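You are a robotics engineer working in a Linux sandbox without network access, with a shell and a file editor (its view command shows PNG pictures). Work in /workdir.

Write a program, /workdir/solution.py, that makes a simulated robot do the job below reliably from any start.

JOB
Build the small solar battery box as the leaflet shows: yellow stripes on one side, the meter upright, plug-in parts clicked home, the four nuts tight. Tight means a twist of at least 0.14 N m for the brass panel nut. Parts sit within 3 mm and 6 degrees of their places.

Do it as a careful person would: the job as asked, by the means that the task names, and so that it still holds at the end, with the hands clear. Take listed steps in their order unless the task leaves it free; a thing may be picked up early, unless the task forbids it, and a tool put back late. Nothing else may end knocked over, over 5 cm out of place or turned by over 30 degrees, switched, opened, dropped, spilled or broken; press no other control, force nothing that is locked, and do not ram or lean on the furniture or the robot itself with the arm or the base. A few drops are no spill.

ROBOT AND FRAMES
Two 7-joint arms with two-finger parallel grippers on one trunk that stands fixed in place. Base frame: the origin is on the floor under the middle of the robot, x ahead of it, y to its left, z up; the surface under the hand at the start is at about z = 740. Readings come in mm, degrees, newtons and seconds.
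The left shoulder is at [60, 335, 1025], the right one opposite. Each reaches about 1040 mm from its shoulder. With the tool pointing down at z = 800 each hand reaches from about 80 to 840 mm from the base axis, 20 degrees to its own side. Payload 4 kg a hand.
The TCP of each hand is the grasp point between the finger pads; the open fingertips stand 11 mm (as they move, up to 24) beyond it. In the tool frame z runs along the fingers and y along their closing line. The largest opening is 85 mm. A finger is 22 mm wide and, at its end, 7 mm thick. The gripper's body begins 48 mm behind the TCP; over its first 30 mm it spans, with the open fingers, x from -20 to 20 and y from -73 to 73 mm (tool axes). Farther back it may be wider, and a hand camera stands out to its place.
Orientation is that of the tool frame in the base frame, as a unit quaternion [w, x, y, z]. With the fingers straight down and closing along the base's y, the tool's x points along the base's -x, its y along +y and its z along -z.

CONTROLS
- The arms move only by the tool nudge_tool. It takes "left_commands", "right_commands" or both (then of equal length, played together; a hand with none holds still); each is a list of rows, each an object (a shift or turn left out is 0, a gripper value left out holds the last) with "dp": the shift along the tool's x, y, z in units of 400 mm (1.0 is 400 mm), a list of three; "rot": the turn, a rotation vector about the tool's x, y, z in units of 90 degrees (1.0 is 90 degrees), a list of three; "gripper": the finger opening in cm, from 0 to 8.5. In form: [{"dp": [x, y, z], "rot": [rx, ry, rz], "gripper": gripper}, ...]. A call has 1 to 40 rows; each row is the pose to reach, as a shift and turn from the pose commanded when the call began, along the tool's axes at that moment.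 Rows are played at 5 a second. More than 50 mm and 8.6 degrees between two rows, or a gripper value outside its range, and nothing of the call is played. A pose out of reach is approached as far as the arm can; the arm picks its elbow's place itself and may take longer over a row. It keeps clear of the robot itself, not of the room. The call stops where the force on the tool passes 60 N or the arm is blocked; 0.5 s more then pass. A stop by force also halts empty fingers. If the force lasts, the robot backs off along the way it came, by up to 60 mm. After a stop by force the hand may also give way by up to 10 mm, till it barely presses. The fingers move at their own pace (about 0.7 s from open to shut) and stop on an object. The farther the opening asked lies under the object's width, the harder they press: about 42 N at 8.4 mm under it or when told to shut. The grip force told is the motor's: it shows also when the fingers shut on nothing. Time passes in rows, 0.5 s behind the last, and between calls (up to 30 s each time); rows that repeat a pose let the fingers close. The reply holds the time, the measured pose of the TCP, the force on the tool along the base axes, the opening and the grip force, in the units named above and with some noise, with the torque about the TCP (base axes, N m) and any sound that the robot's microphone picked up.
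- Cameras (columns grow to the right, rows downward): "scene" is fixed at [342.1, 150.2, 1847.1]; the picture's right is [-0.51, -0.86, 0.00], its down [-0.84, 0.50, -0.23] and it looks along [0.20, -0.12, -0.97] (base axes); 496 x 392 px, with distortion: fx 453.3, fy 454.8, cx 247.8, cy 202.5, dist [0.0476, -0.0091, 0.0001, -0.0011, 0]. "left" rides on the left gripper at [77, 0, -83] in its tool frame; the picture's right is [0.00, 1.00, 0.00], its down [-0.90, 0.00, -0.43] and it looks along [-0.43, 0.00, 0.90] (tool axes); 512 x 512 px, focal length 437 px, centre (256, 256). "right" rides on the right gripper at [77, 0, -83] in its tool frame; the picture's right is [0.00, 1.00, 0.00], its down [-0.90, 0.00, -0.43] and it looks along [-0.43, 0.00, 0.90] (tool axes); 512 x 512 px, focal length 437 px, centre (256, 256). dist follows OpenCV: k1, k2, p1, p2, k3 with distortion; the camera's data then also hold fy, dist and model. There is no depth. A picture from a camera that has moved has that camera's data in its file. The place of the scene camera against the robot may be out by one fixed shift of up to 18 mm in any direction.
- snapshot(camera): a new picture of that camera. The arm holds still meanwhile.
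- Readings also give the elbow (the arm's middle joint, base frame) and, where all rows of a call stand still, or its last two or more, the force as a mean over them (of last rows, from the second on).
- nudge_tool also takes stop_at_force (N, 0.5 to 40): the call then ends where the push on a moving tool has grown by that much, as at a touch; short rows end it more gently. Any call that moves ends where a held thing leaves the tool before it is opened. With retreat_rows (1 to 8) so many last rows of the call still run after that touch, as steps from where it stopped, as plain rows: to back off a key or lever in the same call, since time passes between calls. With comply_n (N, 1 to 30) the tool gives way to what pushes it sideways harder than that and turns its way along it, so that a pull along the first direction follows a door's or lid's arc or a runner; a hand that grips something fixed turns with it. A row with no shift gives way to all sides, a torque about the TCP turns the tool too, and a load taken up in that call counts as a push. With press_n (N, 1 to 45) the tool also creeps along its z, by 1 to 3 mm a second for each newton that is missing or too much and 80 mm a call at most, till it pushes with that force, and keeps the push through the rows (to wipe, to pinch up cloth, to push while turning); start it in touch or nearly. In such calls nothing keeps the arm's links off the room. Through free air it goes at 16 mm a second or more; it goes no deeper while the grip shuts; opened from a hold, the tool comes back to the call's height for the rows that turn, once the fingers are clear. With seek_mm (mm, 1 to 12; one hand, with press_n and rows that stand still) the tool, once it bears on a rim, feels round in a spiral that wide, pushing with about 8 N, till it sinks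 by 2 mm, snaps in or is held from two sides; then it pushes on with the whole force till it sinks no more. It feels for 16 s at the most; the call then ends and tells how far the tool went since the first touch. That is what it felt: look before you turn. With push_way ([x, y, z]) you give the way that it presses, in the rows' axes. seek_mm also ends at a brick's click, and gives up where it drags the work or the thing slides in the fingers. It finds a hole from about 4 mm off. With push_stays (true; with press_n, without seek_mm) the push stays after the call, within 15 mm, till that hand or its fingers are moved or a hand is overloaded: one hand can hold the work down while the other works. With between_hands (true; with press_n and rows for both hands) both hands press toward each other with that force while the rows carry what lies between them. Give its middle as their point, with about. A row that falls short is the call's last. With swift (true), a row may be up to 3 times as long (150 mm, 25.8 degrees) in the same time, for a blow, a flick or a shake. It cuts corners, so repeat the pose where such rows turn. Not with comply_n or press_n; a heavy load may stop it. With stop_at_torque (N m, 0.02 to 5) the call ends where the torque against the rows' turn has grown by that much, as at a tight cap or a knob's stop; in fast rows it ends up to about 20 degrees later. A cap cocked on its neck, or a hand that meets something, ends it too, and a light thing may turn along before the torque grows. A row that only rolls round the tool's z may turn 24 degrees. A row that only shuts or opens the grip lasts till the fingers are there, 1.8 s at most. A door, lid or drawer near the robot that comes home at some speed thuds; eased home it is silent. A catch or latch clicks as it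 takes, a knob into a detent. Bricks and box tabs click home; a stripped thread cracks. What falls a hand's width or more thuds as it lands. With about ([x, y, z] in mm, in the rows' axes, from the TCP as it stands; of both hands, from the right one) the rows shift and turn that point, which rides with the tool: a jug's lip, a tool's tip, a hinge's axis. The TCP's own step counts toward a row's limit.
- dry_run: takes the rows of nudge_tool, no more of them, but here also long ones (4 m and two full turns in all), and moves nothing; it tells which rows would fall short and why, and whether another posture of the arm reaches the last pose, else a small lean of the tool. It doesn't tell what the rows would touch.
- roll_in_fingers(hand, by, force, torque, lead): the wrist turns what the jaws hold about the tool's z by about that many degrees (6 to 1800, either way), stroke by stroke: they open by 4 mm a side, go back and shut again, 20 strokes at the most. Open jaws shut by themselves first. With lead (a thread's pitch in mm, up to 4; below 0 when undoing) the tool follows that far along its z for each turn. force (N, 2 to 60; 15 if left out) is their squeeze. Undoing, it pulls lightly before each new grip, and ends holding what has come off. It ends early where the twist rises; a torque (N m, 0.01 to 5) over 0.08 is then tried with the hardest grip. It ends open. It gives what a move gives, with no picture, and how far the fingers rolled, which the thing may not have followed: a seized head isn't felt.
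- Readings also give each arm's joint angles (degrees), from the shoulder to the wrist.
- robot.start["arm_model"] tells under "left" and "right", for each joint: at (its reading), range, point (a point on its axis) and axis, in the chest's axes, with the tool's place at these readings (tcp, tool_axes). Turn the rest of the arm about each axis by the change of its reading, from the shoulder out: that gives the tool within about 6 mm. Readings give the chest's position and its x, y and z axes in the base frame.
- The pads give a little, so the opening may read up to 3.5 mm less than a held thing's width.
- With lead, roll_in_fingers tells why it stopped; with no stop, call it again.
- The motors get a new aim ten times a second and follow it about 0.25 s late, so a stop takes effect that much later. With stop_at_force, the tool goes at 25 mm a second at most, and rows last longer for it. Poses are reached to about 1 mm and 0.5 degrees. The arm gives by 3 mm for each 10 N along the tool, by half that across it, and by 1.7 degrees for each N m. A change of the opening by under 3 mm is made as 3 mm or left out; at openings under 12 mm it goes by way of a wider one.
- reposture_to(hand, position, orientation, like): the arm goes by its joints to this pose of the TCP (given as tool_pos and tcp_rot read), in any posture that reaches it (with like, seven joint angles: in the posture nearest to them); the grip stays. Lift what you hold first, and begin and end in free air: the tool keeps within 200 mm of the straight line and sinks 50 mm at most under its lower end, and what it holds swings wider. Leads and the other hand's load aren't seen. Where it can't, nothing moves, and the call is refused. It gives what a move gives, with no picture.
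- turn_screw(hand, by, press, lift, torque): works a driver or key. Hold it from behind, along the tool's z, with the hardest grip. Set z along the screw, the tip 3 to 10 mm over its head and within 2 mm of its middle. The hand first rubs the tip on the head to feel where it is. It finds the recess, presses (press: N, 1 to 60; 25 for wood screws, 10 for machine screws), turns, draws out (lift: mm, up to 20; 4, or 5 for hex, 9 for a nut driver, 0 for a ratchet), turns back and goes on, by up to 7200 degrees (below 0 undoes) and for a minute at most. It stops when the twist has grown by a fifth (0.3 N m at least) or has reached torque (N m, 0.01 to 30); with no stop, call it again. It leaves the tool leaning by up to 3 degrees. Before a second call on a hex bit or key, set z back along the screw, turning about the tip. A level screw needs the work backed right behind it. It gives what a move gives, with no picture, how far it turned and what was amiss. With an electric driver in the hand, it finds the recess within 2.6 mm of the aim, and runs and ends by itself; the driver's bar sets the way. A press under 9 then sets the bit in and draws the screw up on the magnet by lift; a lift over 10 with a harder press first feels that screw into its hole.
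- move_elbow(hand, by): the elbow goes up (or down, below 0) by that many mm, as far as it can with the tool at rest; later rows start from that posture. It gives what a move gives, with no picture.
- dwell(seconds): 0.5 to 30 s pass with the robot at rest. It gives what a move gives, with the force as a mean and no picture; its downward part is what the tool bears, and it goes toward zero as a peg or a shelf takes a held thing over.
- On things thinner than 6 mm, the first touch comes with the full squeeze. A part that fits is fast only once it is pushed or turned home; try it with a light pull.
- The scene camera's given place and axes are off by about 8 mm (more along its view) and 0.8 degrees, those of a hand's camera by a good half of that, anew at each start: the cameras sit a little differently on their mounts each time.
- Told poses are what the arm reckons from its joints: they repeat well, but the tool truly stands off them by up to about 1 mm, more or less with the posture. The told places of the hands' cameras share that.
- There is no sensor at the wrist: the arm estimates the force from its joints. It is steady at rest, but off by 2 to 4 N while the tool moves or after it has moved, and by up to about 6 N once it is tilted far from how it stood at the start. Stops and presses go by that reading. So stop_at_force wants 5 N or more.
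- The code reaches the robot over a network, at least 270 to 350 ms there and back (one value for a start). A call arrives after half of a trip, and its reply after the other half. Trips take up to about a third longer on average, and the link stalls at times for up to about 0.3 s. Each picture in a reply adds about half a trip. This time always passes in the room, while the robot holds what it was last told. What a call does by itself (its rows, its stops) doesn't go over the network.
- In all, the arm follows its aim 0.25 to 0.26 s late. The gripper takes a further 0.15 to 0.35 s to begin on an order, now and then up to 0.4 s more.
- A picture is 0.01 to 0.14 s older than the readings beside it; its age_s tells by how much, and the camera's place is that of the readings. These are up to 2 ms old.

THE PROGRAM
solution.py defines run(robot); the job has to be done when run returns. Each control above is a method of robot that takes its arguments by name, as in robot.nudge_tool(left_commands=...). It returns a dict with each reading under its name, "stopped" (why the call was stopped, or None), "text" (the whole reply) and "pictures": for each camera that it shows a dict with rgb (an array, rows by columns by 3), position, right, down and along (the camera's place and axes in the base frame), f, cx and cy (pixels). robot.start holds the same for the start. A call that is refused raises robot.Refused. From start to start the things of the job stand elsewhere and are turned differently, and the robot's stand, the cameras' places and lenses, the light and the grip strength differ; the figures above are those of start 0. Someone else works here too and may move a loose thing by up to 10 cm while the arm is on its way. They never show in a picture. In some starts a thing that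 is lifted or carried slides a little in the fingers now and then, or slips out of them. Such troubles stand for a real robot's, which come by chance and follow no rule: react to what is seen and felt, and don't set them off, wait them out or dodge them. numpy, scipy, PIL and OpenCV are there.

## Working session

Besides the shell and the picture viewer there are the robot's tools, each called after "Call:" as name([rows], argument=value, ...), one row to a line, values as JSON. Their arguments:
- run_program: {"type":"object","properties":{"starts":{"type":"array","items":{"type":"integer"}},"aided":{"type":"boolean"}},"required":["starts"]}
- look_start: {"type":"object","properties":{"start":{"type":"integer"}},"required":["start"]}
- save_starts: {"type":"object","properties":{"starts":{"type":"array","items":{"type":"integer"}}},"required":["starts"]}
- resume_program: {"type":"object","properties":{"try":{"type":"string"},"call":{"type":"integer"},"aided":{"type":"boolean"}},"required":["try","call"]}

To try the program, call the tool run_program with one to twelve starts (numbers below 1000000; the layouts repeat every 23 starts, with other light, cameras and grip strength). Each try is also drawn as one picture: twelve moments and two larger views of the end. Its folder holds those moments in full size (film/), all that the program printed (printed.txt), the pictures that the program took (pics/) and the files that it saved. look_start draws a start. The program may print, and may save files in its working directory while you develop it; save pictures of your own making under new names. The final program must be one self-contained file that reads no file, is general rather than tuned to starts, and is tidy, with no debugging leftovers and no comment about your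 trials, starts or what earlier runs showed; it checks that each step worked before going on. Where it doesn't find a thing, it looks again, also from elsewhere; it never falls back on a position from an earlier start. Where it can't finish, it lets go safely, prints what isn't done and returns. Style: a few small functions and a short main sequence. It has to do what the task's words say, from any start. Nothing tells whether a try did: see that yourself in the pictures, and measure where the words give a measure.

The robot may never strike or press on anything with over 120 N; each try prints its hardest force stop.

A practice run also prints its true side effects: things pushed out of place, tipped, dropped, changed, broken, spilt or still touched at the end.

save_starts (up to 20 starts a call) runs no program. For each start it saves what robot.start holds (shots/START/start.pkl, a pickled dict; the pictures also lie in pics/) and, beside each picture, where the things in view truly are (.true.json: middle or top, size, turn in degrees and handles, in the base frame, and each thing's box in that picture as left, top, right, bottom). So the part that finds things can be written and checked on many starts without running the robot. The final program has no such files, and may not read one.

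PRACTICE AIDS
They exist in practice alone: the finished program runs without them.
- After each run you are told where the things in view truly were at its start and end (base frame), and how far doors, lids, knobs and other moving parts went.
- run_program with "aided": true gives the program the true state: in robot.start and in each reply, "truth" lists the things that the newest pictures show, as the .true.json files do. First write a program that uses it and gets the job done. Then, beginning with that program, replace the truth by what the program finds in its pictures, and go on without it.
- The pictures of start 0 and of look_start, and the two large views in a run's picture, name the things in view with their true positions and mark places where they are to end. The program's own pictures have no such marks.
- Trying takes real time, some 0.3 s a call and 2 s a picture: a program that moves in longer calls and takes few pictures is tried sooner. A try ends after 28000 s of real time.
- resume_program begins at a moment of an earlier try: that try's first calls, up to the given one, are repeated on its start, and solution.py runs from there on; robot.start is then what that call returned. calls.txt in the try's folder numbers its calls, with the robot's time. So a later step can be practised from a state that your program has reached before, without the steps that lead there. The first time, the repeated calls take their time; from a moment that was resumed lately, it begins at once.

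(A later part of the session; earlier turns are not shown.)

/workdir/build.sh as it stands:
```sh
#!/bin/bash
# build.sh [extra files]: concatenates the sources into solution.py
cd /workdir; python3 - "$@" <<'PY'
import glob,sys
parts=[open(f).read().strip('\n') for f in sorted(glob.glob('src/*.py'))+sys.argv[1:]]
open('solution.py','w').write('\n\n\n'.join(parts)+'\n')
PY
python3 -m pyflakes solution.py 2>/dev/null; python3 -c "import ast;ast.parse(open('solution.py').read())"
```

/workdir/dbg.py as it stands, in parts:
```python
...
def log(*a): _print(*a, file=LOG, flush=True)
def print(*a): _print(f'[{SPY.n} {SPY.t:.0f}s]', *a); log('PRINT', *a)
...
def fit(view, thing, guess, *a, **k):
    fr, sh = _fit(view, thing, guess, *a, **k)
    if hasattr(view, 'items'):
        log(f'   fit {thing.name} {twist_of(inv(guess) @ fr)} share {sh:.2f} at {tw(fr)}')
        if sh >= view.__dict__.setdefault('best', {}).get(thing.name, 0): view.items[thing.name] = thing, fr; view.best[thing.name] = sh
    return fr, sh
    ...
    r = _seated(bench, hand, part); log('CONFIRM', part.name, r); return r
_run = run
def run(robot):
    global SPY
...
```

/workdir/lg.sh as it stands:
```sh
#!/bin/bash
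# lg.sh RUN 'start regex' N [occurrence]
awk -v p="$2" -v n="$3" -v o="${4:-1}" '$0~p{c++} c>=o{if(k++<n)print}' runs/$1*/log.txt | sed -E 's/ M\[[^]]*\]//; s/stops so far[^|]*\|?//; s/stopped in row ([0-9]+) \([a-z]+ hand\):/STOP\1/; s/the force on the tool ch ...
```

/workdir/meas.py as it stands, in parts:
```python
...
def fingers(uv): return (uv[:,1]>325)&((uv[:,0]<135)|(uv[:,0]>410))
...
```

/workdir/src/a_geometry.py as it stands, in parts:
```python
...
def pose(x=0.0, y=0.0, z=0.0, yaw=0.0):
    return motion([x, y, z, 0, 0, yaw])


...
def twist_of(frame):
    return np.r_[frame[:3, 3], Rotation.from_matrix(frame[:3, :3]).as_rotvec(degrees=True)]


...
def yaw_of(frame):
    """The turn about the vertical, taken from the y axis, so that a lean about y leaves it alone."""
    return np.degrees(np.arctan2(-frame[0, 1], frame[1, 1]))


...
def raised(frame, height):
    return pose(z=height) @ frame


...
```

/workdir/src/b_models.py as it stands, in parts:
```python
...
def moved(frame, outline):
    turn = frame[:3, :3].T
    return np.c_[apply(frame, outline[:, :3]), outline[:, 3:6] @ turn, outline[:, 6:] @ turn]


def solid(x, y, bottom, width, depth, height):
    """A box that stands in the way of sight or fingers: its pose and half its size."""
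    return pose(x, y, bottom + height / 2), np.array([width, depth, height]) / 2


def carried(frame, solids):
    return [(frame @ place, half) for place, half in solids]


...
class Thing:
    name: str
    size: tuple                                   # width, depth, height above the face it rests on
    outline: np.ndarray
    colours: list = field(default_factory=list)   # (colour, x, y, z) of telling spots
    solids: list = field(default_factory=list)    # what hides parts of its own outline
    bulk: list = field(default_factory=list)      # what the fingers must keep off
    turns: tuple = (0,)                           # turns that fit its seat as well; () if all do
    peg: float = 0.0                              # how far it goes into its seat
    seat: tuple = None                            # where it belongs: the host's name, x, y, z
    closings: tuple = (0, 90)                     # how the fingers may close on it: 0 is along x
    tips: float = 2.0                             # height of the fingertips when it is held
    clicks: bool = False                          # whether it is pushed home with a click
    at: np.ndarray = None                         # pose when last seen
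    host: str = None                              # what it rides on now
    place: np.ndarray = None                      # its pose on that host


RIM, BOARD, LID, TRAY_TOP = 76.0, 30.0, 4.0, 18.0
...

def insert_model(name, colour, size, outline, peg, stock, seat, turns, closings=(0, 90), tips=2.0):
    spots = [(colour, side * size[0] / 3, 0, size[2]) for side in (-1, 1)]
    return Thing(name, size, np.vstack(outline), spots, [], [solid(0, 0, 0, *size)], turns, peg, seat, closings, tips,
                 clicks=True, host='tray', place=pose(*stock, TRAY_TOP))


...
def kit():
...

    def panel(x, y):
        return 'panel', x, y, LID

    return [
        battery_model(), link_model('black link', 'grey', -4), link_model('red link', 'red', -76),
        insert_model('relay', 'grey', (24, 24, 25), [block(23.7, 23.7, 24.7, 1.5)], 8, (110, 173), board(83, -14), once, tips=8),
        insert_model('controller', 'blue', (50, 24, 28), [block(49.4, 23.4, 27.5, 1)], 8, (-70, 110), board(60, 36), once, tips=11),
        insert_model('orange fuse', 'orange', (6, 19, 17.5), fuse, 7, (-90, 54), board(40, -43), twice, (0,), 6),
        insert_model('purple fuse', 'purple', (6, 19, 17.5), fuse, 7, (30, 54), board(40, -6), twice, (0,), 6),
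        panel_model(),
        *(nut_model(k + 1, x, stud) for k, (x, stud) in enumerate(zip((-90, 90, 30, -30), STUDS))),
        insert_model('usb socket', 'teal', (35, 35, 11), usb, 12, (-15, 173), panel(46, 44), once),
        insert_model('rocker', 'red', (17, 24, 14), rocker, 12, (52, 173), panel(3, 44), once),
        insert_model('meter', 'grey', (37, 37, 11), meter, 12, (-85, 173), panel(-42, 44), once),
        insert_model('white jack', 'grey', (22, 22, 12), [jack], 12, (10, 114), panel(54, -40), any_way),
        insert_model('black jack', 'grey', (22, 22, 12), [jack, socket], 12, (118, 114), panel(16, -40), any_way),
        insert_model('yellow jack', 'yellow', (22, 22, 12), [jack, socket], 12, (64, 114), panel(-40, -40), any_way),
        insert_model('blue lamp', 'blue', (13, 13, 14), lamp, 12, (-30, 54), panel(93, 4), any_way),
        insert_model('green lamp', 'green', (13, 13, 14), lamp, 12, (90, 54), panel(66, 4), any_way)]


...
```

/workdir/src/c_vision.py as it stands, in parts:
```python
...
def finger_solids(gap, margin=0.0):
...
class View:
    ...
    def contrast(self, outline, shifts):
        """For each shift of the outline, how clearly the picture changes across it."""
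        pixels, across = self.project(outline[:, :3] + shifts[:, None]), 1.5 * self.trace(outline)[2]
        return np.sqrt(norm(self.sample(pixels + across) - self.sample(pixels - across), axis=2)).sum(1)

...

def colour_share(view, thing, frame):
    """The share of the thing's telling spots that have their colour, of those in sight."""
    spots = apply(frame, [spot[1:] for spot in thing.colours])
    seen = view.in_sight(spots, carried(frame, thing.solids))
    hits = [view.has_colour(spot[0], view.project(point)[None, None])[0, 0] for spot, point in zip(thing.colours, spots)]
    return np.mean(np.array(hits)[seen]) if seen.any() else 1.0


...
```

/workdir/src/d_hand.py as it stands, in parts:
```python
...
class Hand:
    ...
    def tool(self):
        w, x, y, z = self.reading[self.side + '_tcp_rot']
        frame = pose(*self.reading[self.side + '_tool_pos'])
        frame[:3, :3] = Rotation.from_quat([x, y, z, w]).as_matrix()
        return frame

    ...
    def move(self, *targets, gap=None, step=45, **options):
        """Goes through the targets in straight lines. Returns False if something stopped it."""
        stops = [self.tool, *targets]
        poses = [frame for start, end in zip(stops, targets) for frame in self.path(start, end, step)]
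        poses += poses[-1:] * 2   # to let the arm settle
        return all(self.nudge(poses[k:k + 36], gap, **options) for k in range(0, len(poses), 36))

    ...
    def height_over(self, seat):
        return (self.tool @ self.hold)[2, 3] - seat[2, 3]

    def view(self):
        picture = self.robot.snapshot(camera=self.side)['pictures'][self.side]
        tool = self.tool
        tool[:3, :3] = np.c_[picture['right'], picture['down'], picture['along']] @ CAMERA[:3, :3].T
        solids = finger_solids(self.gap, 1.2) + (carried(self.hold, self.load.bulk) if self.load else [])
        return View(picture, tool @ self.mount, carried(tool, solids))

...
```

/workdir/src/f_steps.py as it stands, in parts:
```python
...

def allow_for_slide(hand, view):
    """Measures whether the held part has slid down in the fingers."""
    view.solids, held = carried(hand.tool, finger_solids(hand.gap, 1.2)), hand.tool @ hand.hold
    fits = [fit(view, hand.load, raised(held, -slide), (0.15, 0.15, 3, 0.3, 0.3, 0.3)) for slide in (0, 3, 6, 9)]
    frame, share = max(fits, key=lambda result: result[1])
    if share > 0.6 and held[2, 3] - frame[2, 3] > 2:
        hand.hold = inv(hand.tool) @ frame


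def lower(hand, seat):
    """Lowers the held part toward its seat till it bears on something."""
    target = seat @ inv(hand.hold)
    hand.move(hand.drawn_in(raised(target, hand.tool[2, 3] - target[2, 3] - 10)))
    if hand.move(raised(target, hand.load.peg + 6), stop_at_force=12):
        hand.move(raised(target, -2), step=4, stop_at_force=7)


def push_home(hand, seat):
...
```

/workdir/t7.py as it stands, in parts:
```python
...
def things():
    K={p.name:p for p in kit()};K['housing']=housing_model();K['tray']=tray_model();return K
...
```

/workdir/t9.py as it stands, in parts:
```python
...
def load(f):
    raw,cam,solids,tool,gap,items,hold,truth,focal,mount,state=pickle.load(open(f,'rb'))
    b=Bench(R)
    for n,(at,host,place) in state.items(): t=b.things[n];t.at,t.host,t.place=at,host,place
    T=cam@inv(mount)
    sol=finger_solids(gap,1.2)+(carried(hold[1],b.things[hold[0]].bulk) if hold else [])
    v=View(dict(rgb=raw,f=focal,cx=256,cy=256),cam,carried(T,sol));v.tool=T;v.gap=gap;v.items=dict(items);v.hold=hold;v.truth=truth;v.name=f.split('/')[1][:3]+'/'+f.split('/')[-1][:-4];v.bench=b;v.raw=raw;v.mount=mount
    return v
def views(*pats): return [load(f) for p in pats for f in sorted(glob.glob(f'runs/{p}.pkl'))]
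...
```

View /workdir/pics/m.png

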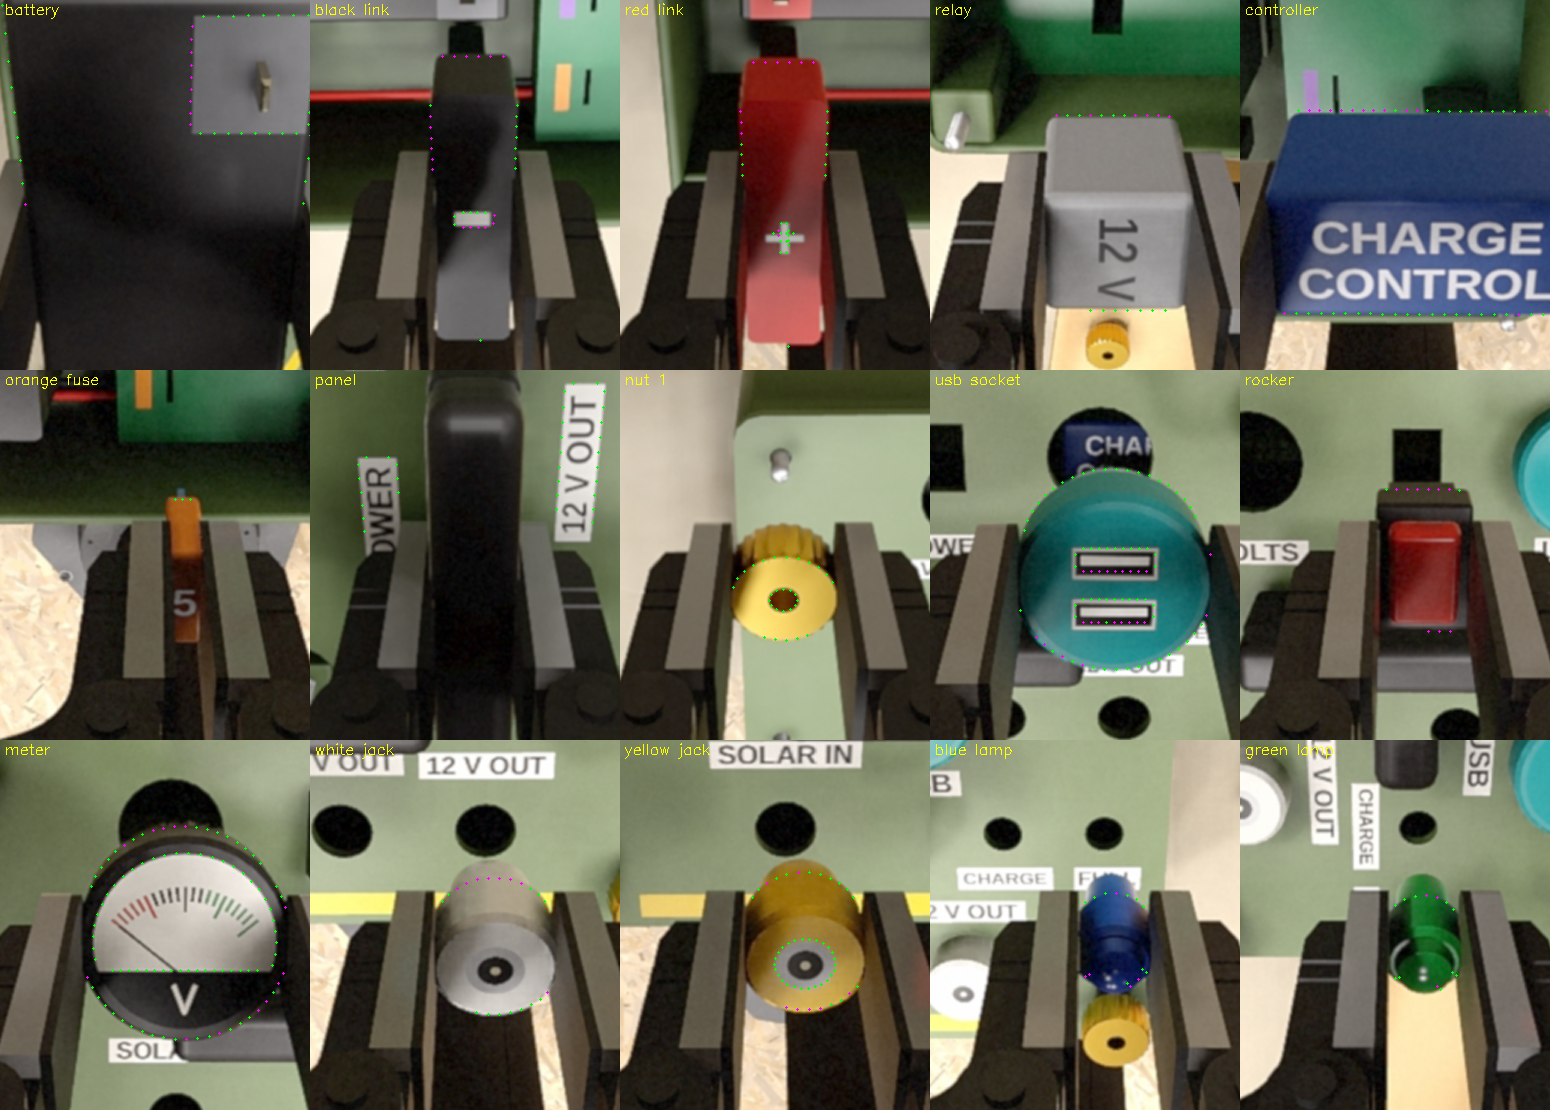

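```bash
cd /workdir && cat > t16.py <<'E'
from t9 import *
V=[v for v in views('020_*/0*','021_*/0*','023_*/0*','024_*/0*') if v.hold and v.tool[2,3]<990 and v.hold[0] in('usb socket','meter')]
def turn_of(view, part, frame):
    """How far a round part is turned from this pose, going by the marks on its face."""
    marks = part.outline[norm(part.outline[:, :2], axis=1) < 15]
    shifts = np.array(list(product(np.arange(-1.5, 1.6, 0.25), repeat=2))) @ frame[:3, :2].T
    return max(range(-60, 61), key=lambda turn: view.contrast(moved(frame @ pose(yaw=turn), marks), shifts).max())
for v in V:
    p=v.bench.things[v.hold[0]];held=v.tool@v.hold[1]
    v.solids=carried(v.tool,finger_solids(v.gap,1.2))
    out=[];t=time.time()
    for yaw,up in ((0,0),(20.3,0),(-34.6,0),(10,5),(-15,7)):
        h=raised(held,up)@pose(yaw=yaw)
        fits=[fit(v,p,raised(h,-s),(0.15,0.15,3,0.3,0.3,0.3)) for s in (0,3,6,9)]
        f,sh=max(fits,key=lambda r:r[1])
        f2=f@pose(yaw=turn_of(v,p,f))
        g,s2=fit(v,p,f2,(1,1,1,0,0,3),(2.5,1.5))
        out.append(f'{twist_of(inv(held)@f)[2]:4.1f} {sh:.2f} {twist_of(inv(held)@f2)[5]:5.1f} {twist_of(inv(held)@g)[5]:5.1f}')
    print(v.name[:11],' | '.join(out),round((time.time()-t)/5,2))
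E
python3 t16.py
```

```text
020/047_usb  0.8 0.82  -0.0  -0.1 |  0.1 0.70   0.3  -0.0 |  0.2 0.62   0.4  -0.0 |  0.2 0.76  -0.0  -0.1 |  0.2 0.76   0.0  -0.0 0.32
020/050_usb  0.8 0.77  -0.0  -0.1 |  0.2 0.74   0.3  -0.0 |  0.3 0.63   0.4   0.0 |  0.3 0.78  -0.0  -0.2 |  0.4 0.79   0.0  -0.0 0.27
020/056_met -0.4 0.99  -0.1  -0.4 | -0.3 0.80  -0.7  -0.5 | -0.5 0.88  -0.6  -0.5 | -0.4 0.86  -0.0  -0.5 | -0.4 0.86   0.0  -0.5 0.19
021/050_usb  0.4 0.83   0.0  -0.0 | -0.5 0.70   0.3   0.1 | -0.6 0.59   0.4   4.0 | -0.6 0.72  -0.0  -0.0 | -0.6 0.72   0.0  -0.9 0.44
021/054_met -0.2 0.84   0.1   0.3 | -0.2 0.65   0.3   0.3 | -0.2 0.71   0.4   0.3 | -0.1 0.67  -0.0   0.3 | -0.2 0.63  -0.0   0.3 0.29
023/046_usb -0.0 0.89  -0.0  -0.2 | -0.7 0.75  -0.7  -0.3 | -0.7 0.65  -0.6  -0.3 | -0.6 0.83  -0.0  -0.2 | -0.6 0.79   0.0  -0.2 0.32
023/050_met  0.1 0.90  -0.0  -0.2 |  0.0 0.74   0.3  -0.2 | -0.0 0.80  -0.6  -0.2 |  0.1 0.77  -0.0  -0.2 |  0.1 0.78  -0.0  -0.2 0.18
024/046_usb  0.6 0.76  14.0  13.4 |  0.7 0.81  13.3  13.4 |  0.2 0.60  13.4  13.4 |  1.0 0.86  13.0  13.3 |  0.7 0.64  14.0  13.4 0.33
024/050_met  0.7 0.97  -0.0  -0.1 |  0.8 0.77   0.3  -0.1 |  0.6 0.84   0.4  -0.1 |  0.8 0.81  -0.0  -0.1 |  0.8 0.77   0.0  -0.1 0.25
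024/046_usb  1.3 0.79  -0.0  -0.2 |  0.2 0.69   0.3   3.2 |  0.2 0.59   0.4   3.4 |  1.9 0.71  -0.0  -0.3 |  0.2 0.73  -0.0  -0.3 0.28
024/050_met  0.4 0.85   0.0   0.1 |  0.5 0.74   0.3   0.2 |  0.5 0.75   0.4   0.2 |  0.6 0.78  -0.0   0.2 |  0.6 0.70   0.0   0.2 0.17
```

```bash
cd /workdir && python3 - <<'E'
s=open('src/c_vision.py').read()
s=s.replace('''def colour_share(''','''def turn_of(view, part, frame):
    """How far a round part is turned from this pose, going by the marks on its face."""
    marks = part.outline[norm(part.outline[:, :2], axis=1) < 15]
    shifts = np.array(list(product(np.arange(-1.5, 1.6, 0.25), repeat=2))) @ frame[:3, :2].T
    return max(range(-60, 61), key=lambda turn: view.contrast(moved(frame @ pose(yaw=turn), marks), shifts).max())


def colour_share(''')
open('src/c_vision.py','w').write(s)
s=open('src/b_models.py').read()
s=s.replace('''    at: np.ndarray = None ''','''    marked: bool = False                          # whether it is round, yet has a right way up
    at: np.ndarray = None ''')
s=s.replace('''def insert_model(name, colour, size, outline, peg, stock, seat, turns, closings=(0, 90), tips=2.0):
''','''def insert_model(name, colour, size, outline, peg, stock, seat, turns, **traits):
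''').replace('''[solid(0, 0, 0, *size)], turns, peg, seat, closings, tips,
                 clicks=True, host='tray', place=pose(*stock, TRAY_TOP))''','''[solid(0, 0, 0, *size)], turns, peg, seat,
                 clicks=True, host='tray', place=pose(*stock, TRAY_TOP), **traits)''')
s=s.replace("twice, (0,), 6)","twice, closings=(0,), tips=6)").replace("panel(46, 44), once)","panel(46, 44), once, marked=True)").replace("panel(-42, 44), once)","panel(-42, 44), once, marked=True)")
open('src/b_models.py','w').write(s)
s=open('src/f_steps.py').read()
a=s.index("def allow_for_slide");b=s.index("def lower(")
s=s[:a]+'''def allow_for_slide(hand, view):
    """Measures how far the held part has slid down or turned in the fingers."""
    part, held = hand.load, hand.tool @ hand.hold
    view.solids = carried(hand.tool, finger_solids(hand.gap, 1.2))
    fits = [fit(view, part, raised(held, -slide), (0.15, 0.15, 3, 0.3, 0.3, 0.3)) for slide in (0, 3, 6, 9)]
    frame, share = max(fits, key=lambda result: result[1])
    if share > 0.55 and held[2, 3] - frame[2, 3] > 2:
        held = frame
    hand.hold = inv(hand.tool) @ held @ pose(yaw=turn_of(view, part, held) if part.marked else 0)


'''+s[b:]
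s=s.replace('''    lower(hand, seat)
    if hand.height_over(seat) < part.peg + 5:
''','''    lower(hand, seat)
    if part.marked or hand.height_over(seat) > 4:
        allow_for_slide(hand, hand.view())
    askew = yaw_of(inv(hand.tool @ hand.hold) @ seat)
    if part.marked and abs(askew) > 1.5 and not hand.clicked:
        hand.move(hand.tool @ hand.hold @ pose(yaw=askew) @ inv(hand.hold))
    if hand.height_over(seat) < part.peg + 5:
''')
open('src/f_steps.py','w').write(s)
s=open('dbg.py').read()
s=s.replace("_run = run\n",'''_afs = allow_for_slide
def allow_for_slide(hand, view):
    h = hand.hold; _afs(hand, view); d = twist_of(inv(h) @ hand.hold)
    if abs(d).max() > .5: log('SLIDE', hand.load.name, d)
_run = run
''')
open('dbg.py','w').write(s)
E
./build.sh dbg.py; cat > rep.sh <<'E'
#!/bin/bash
# rep.sh RUN...: short report
for r in "$@"; do L=runs/$r/log.txt; echo "== $r grip $(grep -oE 'gap[0-9.]+/[0-9.]+' $L | cut -d/ -f2 | sort -n | tail -1) views $(grep -c VIEW $L)"
grep -E "PUT.*False|seek|PRINT|SLIDE|CONFIRM.*False|'press_n': 38|heard: [^s]" $L | sed -E "s/ +/ /g; s/^ (#[0-9]+).*seek_mm.*touch:/\1 SEEK/; s/^ (#[0-9]+).*'press_n': 38.*gap/\1 P38 /" | cut -c1-110
grep -E 'roll_' $L | sed -E "s/.*torque': ([0-9.]+).*rolled: ([0-9.]+).*strokes: ([0-9]+)(.{0,4}).*/\2\4/" | tr '\n' ' ' | sed 's/\.0//g; s/ | s/!/g'; echo
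grep -E 'VIEW|fit (panel|housing|tray)' $L | awk '/VIEW/{v=$2; n=0; next} {if(n++==0){match($0,/share [0-9.]+/); s=substr($0,RSTART+6,4); if(s<0.75 && v!~/_$/) printf "%s %s %s; ", v, $2, s}}'; echo; done
E
chmod +x rep.sh; ./rep.sh 024_start122 024_start131
```

```text
== 024_start122 grip 44.5 views 60
#118 P38 23.9/43.6 heard: snap
PRINT The battery box is built.
PRINT real s 2238
920 900 331! 2! 1! 880 900 399! 2! 120 860 900 424! 2! 2! 850 890 435! 1! 120 

== 024_start131 grip 45.4 views 60
#118 P38 50.2/45.2 heard: snap
PRINT The battery box is built.
PRINT real s 2223
920 900 331! 2! 65! 860 900 399! 1! 120 920 900 361! 2! 120 940 900 322! 2! 2! 
```

Call:
run_program(starts=[110,127,139])

```text
start 110: the program ran to its end; ended at 2021 s after 494 calls; force stops 0; side effects: none; picture: runs/025_start110/film.png
truly, at the start (base frame, mm): green project housing middle [698.0, 121.0, 785.0], turned -78.0 degrees; small lead battery middle [509.0, 424.0, 769.0], turned -78.0 degrees; green top panel middle [649.0, 376.0, 757.0], turned -69.0 degrees; red terminal link middle [540.0, 202.0, 747.0], turned -59.0 degrees; black terminal link middle [530.0, 280.0, 747.0], turned -168.0 degrees; plug-in charge controller middle [716.0, -79.0, 768.0], turned -78.0 degrees; cut-off relay middle [814.0, -243.0, 766.0], turned -78.0 degrees; purple blade fuse middle [681.0, -189.0, 764.0], turned -78.0 degrees; brass panel nut middle [604.0, -82.0, 765.0], turned -78.0 degrees; brass panel nut middle [616.0, -141.0, 765.0], turned -78.0 degrees; brass panel nut middle [628.0, -199.0, 765.0], turned -78.0 degrees; brass panel nut middle [640.0, -258.0, 765.0], turned -78.0 degrees; round volt meter middle [775.0, -52.0, 757.0], turned -78.0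 degrees; teal usb insert middle [789.0, -121.0, 757.0], turned -78.0 degrees; red rocker insert middle [802.0, -186.0, 759.0], turned -78.0 degrees; yellow jack insert middle [747.0, -210.0, 758.0], turned -78.0 degrees
truly, at the end (base frame, mm): green project housing middle [612.0, 105.0, 785.0], turned -78.0 degrees; green top panel middle [612.0, 105.0, 833.0], turned -78.0 degrees; brass panel nut middle [648.0, 212.0, 827.0], turned -115.0 degrees; brass panel nut middle [536.0, 188.0, 827.0], turned -115.0 degrees; brass panel nut middle [688.0, 22.0, 827.0], turned -116.0 degrees; brass panel nut middle [576.0, -2.0, 827.0], turned -110.0 degrees; round volt meter middle [646.0, 156.0, 820.0], turned -78.0 degrees; teal usb insert middle [664.0, 70.0, 820.0], turned -78.0 degrees; red rocker insert middle [655.0, 112.0, 821.0], turned -78.0 degrees; yellow jack insert middle [564.0, 136.0, 820.0], turned -78.0 degrees; black jack insert middle [576.0, 81.0, 820.0], turned 28.0 degrees; white jack insert middle [584.0, 44.0, 820.0], turned -78.0 degrees; green pilot lens middle [662.0, -104.0, 771.0], turned -24.0 degrees; blue pilot lens middle [635.0, 15.0, 821.0], turned -78.0 degrees; yellow patch lead middle [724.0, -455.0, 743.0]
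[30 108s] the battery slipped out of the fingers; trying again
[32 110s] the battery is not where it was; trying again
[413 1682s] the green lamp slipped out of the fingers; trying again
[427 1746s] the green lamp is not where it was; trying again
[446 1815s] the fingers missed the green lamp; trying again
[465 1881s] the fingers missed the green lamp; trying again
[479 1947s] the green lamp is not where it was; trying again
[493 2017s] the green lamp is not where it was; trying again
[493 2017s] Stopped: too many setbacks. Not done: green lamp.
[494 2021s] real s 2854

start 127: the program ran to its end; ended at 1688 s after 414 calls; force stops 0; side effects: none; picture: runs/025_start127/film.png
truly, at the start (base frame, mm): green project housing middle [628.0, 192.0, 785.0], turned -78.0 degrees; small lead battery middle [438.0, 495.0, 769.0], turned -78.0 degrees; green top panel middle [583.0, 442.0, 757.0], turned -86.0 degrees; red terminal link middle [448.0, 287.0, 747.0], turned -172.0 degrees; black terminal link middle [506.0, 82.0, 747.0], turned 144.0 degrees; plug-in charge controller middle [661.0, 22.0, 768.0], turned -75.0 degrees; cut-off relay middle [768.0, -135.0, 766.0], turned -75.0 degrees; purple blade fuse middle [633.0, -89.0, 764.0], turned -75.0 degrees; orange blade fuse middle [601.0, 27.0, 764.0], turned -75.0 degrees; brass panel nut middle [549.0, 13.0, 765.0], turned -75.0 degrees; brass panel nut middle [565.0, -45.0, 765.0], turned -75.0 degrees; brass panel nut middle [580.0, -103.0, 765.0], turned -75.0 degrees; brass panel nut middle [596.0, -161.0, 765.0], turned -75.0 degrees; round volt meter middle [718.0, 53.0, 757.0], turned -75.0 degrees; teal usb insert middle [736.0, -14.0, 757.0], turned -75.0 degrees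; red rocker insert middle [753.0, -79.0, 759.0], turned -75.0 degrees
truly, at the end (base frame, mm): green project housing middle [564.0, 190.0, 785.0], turned -79.0 degrees; green top panel middle [564.0, 189.0, 833.0], turned -79.0 degrees; brass panel nut middle [601.0, 296.0, 827.0], turned -119.0 degrees; brass panel nut middle [490.0, 274.0, 827.0], turned -119.0 degrees; brass panel nut middle [639.0, 105.0, 827.0], turned -120.0 degrees; brass panel nut middle [527.0, 84.0, 827.0], turned -115.0 degrees; round volt meter middle [600.0, 239.0, 820.0], turned -78.0 degrees; teal usb insert middle [616.0, 152.0, 820.0], turned -80.0 degrees; red rocker insert middle [608.0, 194.0, 821.0], turned -79.0 degrees; yellow jack insert middle [517.0, 221.0, 820.0], turned -79.0 degrees; black jack insert middle [528.0, 166.0, 820.0], turned 10.0 degrees; white jack insert middle [535.0, 129.0, 820.0], turned -79.0 degrees; green pilot lens middle [580.0, 125.0, 821.0], turned 11.0 degrees; blue pilot lens middle [585.0, 99.0, 821.0], turned -79.0 degrees; yellow patch lead middle [654.0, -385.0, 743.0]; red patch lead middle [686.0, -541.0, 743.0]
[413 1683s] The battery box is built.
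[414 1688s] real s 2564

start 139: the program ran to its end; ended at 1685 s after 412 calls; force stops 0; side effects: none; picture: runs/025_start139/film.png
truly, at the start (base frame, mm): green project housing middle [663.0, 15.0, 785.0], turned -78.0 degrees; small lead battery middle [463.0, 331.0, 769.0], turned -90.0 degrees; green top panel middle [610.0, 262.0, 757.0], turned -83.0 degrees; red terminal link middle [496.0, 137.0, 747.0], turned -28.0 degrees; black terminal link middle [533.0, 414.0, 747.0], turned -67.0 degrees; plug-in charge controller middle [691.0, -172.0, 768.0], turned -85.0 degrees; cut-off relay middle [771.0, -346.0, 766.0], turned -85.0 degrees; purple blade fuse middle [645.0, -277.0, 764.0], turned -85.0 degrees; orange blade fuse middle [634.0, -157.0, 764.0], turned -85.0 degrees; brass panel nut middle [580.0, -162.0, 765.0], turned -85.0 degrees; brass panel nut middle [586.0, -222.0, 765.0], turned -85.0 degrees; brass panel nut middle [591.0, -282.0, 765.0], turned -85.0 degrees; brass panel nut middle [596.0, -342.0, 765.0], turned -85.0 degrees; round volt meter middle [753.0, -152.0, 757.0], turned -85.0 degrees; teal usb insert middle [759.0, -221.0, 757.0], turned -85.0 degrees; red rocker insert middle [765.0, -288.0, 759.0], turned -85.0 degrees
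truly, at the end (base frame, mm): green project housing middle [575.0, 10.0, 785.0], turned -79.0 degrees; green top panel middle [576.0, 9.0, 833.0], turned -79.0 degrees; brass panel nut middle [612.0, 116.0, 827.0], turned -28.0 degrees; brass panel nut middle [500.0, 94.0, 827.0], turned -122.0 degrees; brass panel nut middle [650.0, -74.0, 827.0], turned -123.0 degrees; brass panel nut middle [538.0, -96.0, 827.0], turned -113.0 degrees; round volt meter middle [611.0, 59.0, 820.0], turned -79.0 degrees; teal usb insert middle [628.0, -27.0, 820.0], turned -79.0 degrees; red rocker insert middle [619.0, 15.0, 821.0], turned -79.0 degrees; yellow jack insert middle [529.0, 41.0, 820.0], turned -79.0 degrees; black jack insert middle [540.0, -14.0, 820.0], turned 11.0 degrees; white jack insert middle [547.0, -52.0, 820.0], turned -78.0 degrees; green pilot lens middle [593.0, -55.0, 821.0], turned 11.0 degrees; blue pilot lens middle [598.0, -81.0, 821.0], turned -79.0 degrees; yellow patch lead middle [689.0, -561.0, 743.0]; panel parts block middle [677.0, -254.0, 749.0], turned -85.0 degrees
[411 1681s] The battery box is built.
[412 1685s] real s 2541
```

```bash
cd /workdir; ./rep.sh 025_start110 025_start127 025_start139; ./lg.sh 025_start110 'TAKE green lamp' 22 | grep -v '0.00 at'; ./lg.sh 025_start110 'TAKE battery' 14 | grep '#'; ls runs/025_start110/*green_lamp.jpg | head -4
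```

```text
== 025_start110 grip 38.7 views 97
PRINT the battery slipped out of the fingers; trying again
PRINT the battery is not where it was; trying again
#128 P38 23.9/37.5 heard: snap
#159 SEEK [-4.3, -1.4, -5.6] | heard: snap | stopped in row 3 (right hand): it sank and bears again, or is hel
 #413 t1681.8 nudge r n18 [653.7, -64.6, 928.9] F[-0.6, 1.3, -0.2] M[-0.14, -0.15, 0.14] gap0.0/27.2 heard: th
PRINT the green lamp slipped out of the fingers; trying again
PRINT the green lamp is not where it was; trying again
PRINT the fingers missed the green lamp; trying again
PRINT the fingers missed the green lamp; trying again
PRINT the green lamp is not where it was; trying again
PRINT the green lamp is not where it was; trying again
PRINT Stopped: too many setbacks. Not done: green lamp.
PRINT real s 2854
920 900 338! 2! 120 870 900 399! 2! 120 910 900 373! 2! 120 940 900 322! 2! 120 
030_purple_fuse housing 0.62; 068_green_lamp tray 0.57; 069_green_lamp tray 0.64; 070_green_lamp tray 0.42; 071_green_lamp tray 0.36; 074_green_lamp tray 0.69; 076_green_lamp tray 0.42; 077_green_lamp tray 0.35; 080_green_lamp tray 0.70; 081_green_lamp tray 0.70; 082_green_lamp tray 0.37; 083_green_lamp tray 0.32; 087_green_lamp tray 0.72; 088_green_lamp tray 0.29; 089_green_lamp tray 0.34; 092_green_lamp tray 0.57; 093_green_lamp tray 0.66; 094_green_lamp tray 0.38; 095_green_lamp tray 0.38; 
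== 025_start127 grip 42.4 views 67
#122 P38 24.1/41.5 heard: snap
SLIDE usb socket [-0. 0. -0. -0. -0. -1.]
SLIDE meter [-0. -0. -0. -0. -0. -1.]
PRINT The battery box is built.
PRINT real s 2564
920 900 361! 1! 120 860 890 425! 2! 120 920 900 331! 1! 120 940 900 322! 2! 93! 

== 025_start139 grip 44.7 views 72
SLIDE battery [ 0.09 0.03 -3.33 -0.07 0.3 0.05]
SLIDE controller [ 0.07 0.03 -6.51 -0.06 0.1 -0.06]
PRINT The battery box is built.
PRINT real s 2541
930 900 322! 2! 2! 890 900 373! 1! 1! 870 900 399! 1! 120 860 900 415! 2! 120 

TAKE green lamp right yaw -168 -> -78 lean 0 w 13
 #407 t1670.8 r n12 [704.6, -245.2, 852.2] F[-1.2, 1.1, -0.1] gap25.3/0.1 
VIEW 067_green_lamp right call 408 [ 704.6 -245.2 852.2 -167.95 179.77]
 fit tray [-0.17 0.04 0.06 0. 0. -0.19] share 0.95 at [ 622.85 -170.2 740.06 -78.42 0. ]
 fit green lamp [-0.01 0.08 0. 0. 0. 0. ] share 0.93 at [ 693.89 -247.51 758.06 -78.42 0. ]
 #409 t1673.1 r n4 [693.8, -247.0, 802.0] F[-2.7, -0.7, -1.6] gap25.3/0.2 
 #410 t1675.1 r n3 {'saf': 10} [693.9, -247.4, 785.4] F[-1.8, -0.5, -2.4] gap25.3/0.0 
 #411 t1677.0 r n2 [694.0, -247.4, 785.7] F[-1.8, -0.6, -2.1] gap14.0/38.0 
 #412 t1679.0 r n5 [693.6, -247.4, 801.5] F[-1.5, 0.1, -2.5] gap14.0/37.8 
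 #413 t1681.8 r n18 [653.7, -64.6, 928.9] F[-0.6, 1.3, -0.2] gap0.0/27.2 heard: thud | STOP11 the held thing left the tool
PRINT the green lamp slipped out of the fingers; trying again
TAKE green lamp right yaw -168 -> -78 lean 0 w 13
 #414 t1685.3 r n12 [704.1, -245.3, 851.5] F[-2.4, -0.4, 0.5] gap24.8/0.0 
VIEW 068_green_lamp right call 415 [ 704.1 -245.3 851.5 -168.18 179.77]
 fit tray [-0.01 0.06 -0. 0. 0. 0.02] share 0.57 at [ 622.91 -170.19 740. -78.4 0. ]
 fit tray [-0. -0. 0. 0. 0. -0.] share 0.57 at [ 622.9 -170.18 740. -78.41 0. ]
 fit tray [-0.62 2.95 -0.02 0. 0. -0.36] share 0.61 at [ 628.61 -168.99 739.98 -78.45 0. ]
 fit tray [ 0.06 1.29 -0.01 0. 0. 0.23] share 0.29 at [ 648.14 -155.31 739.99 -91.64 0. ]
 fit tray [ 1.11 -1.64 0. 0. 0. 1.54] share 0.38 at [ 633.35 -165.49 740. -81.84 0. ]
 fit tray [0.54 1.95 0. 0. 0. 0.15] share 0.35 at [ 612.85 -187.88 740. -65.21 0. ]
 fit green lamp [ 0.28 -1.32 0. 0. 0. 0. ] share 0.21 at [ 692.65 -248.05 758. -78.42 0. ]
 fit green lamp [ 0.04 -0.02 -0. 0. 0. 0. ] share 0.32 at [ 692.64 -248.09 758. -78.42 0. ]
 #23 t92.7 r n12 [399.8, -450.0, 1001.1] F[-0.6, -0.4, -0.1] gap85.1/0.1 
 #24 t97.4 l n17 [510.7, 413.0, 871.4] F[0.2, 0.2, 0.3] gap55.2/0.0 
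 #26 t99.7 l n4 [509.3, 424.4, 821.0] F[-0.2, -0.6, 0.8] gap55.2/0.1 
 #27 t102.1 l n3 {'saf': 10} [508.1, 423.9, 793.7] F[0.0, -0.8, 0.5] gap55.2/0.1 
 #28 t104.2 l n2 [508.2, 424.7, 794.3] F[1.3, -0.3, 0.3] gap42.8/37.9 
 #30 t107.5 l n5 [510.1, 425.0, 815.8] F[-1.6, 0.4, 3.1] gap0.0/27.8 STOP5 the held thing left the tool
 #31 t109.7 l n4 [510.2, 413.4, 871.4] F[0.6, 0.2, 0.6] gap55.2/0.0 
runs/025_start110/067_green_lamp.jpg
runs/025_start110/068_green_lamp.jpg
runs/025_start110/069_green_lamp.jpg
runs/025_start110/070_green_lamp.jpg
```

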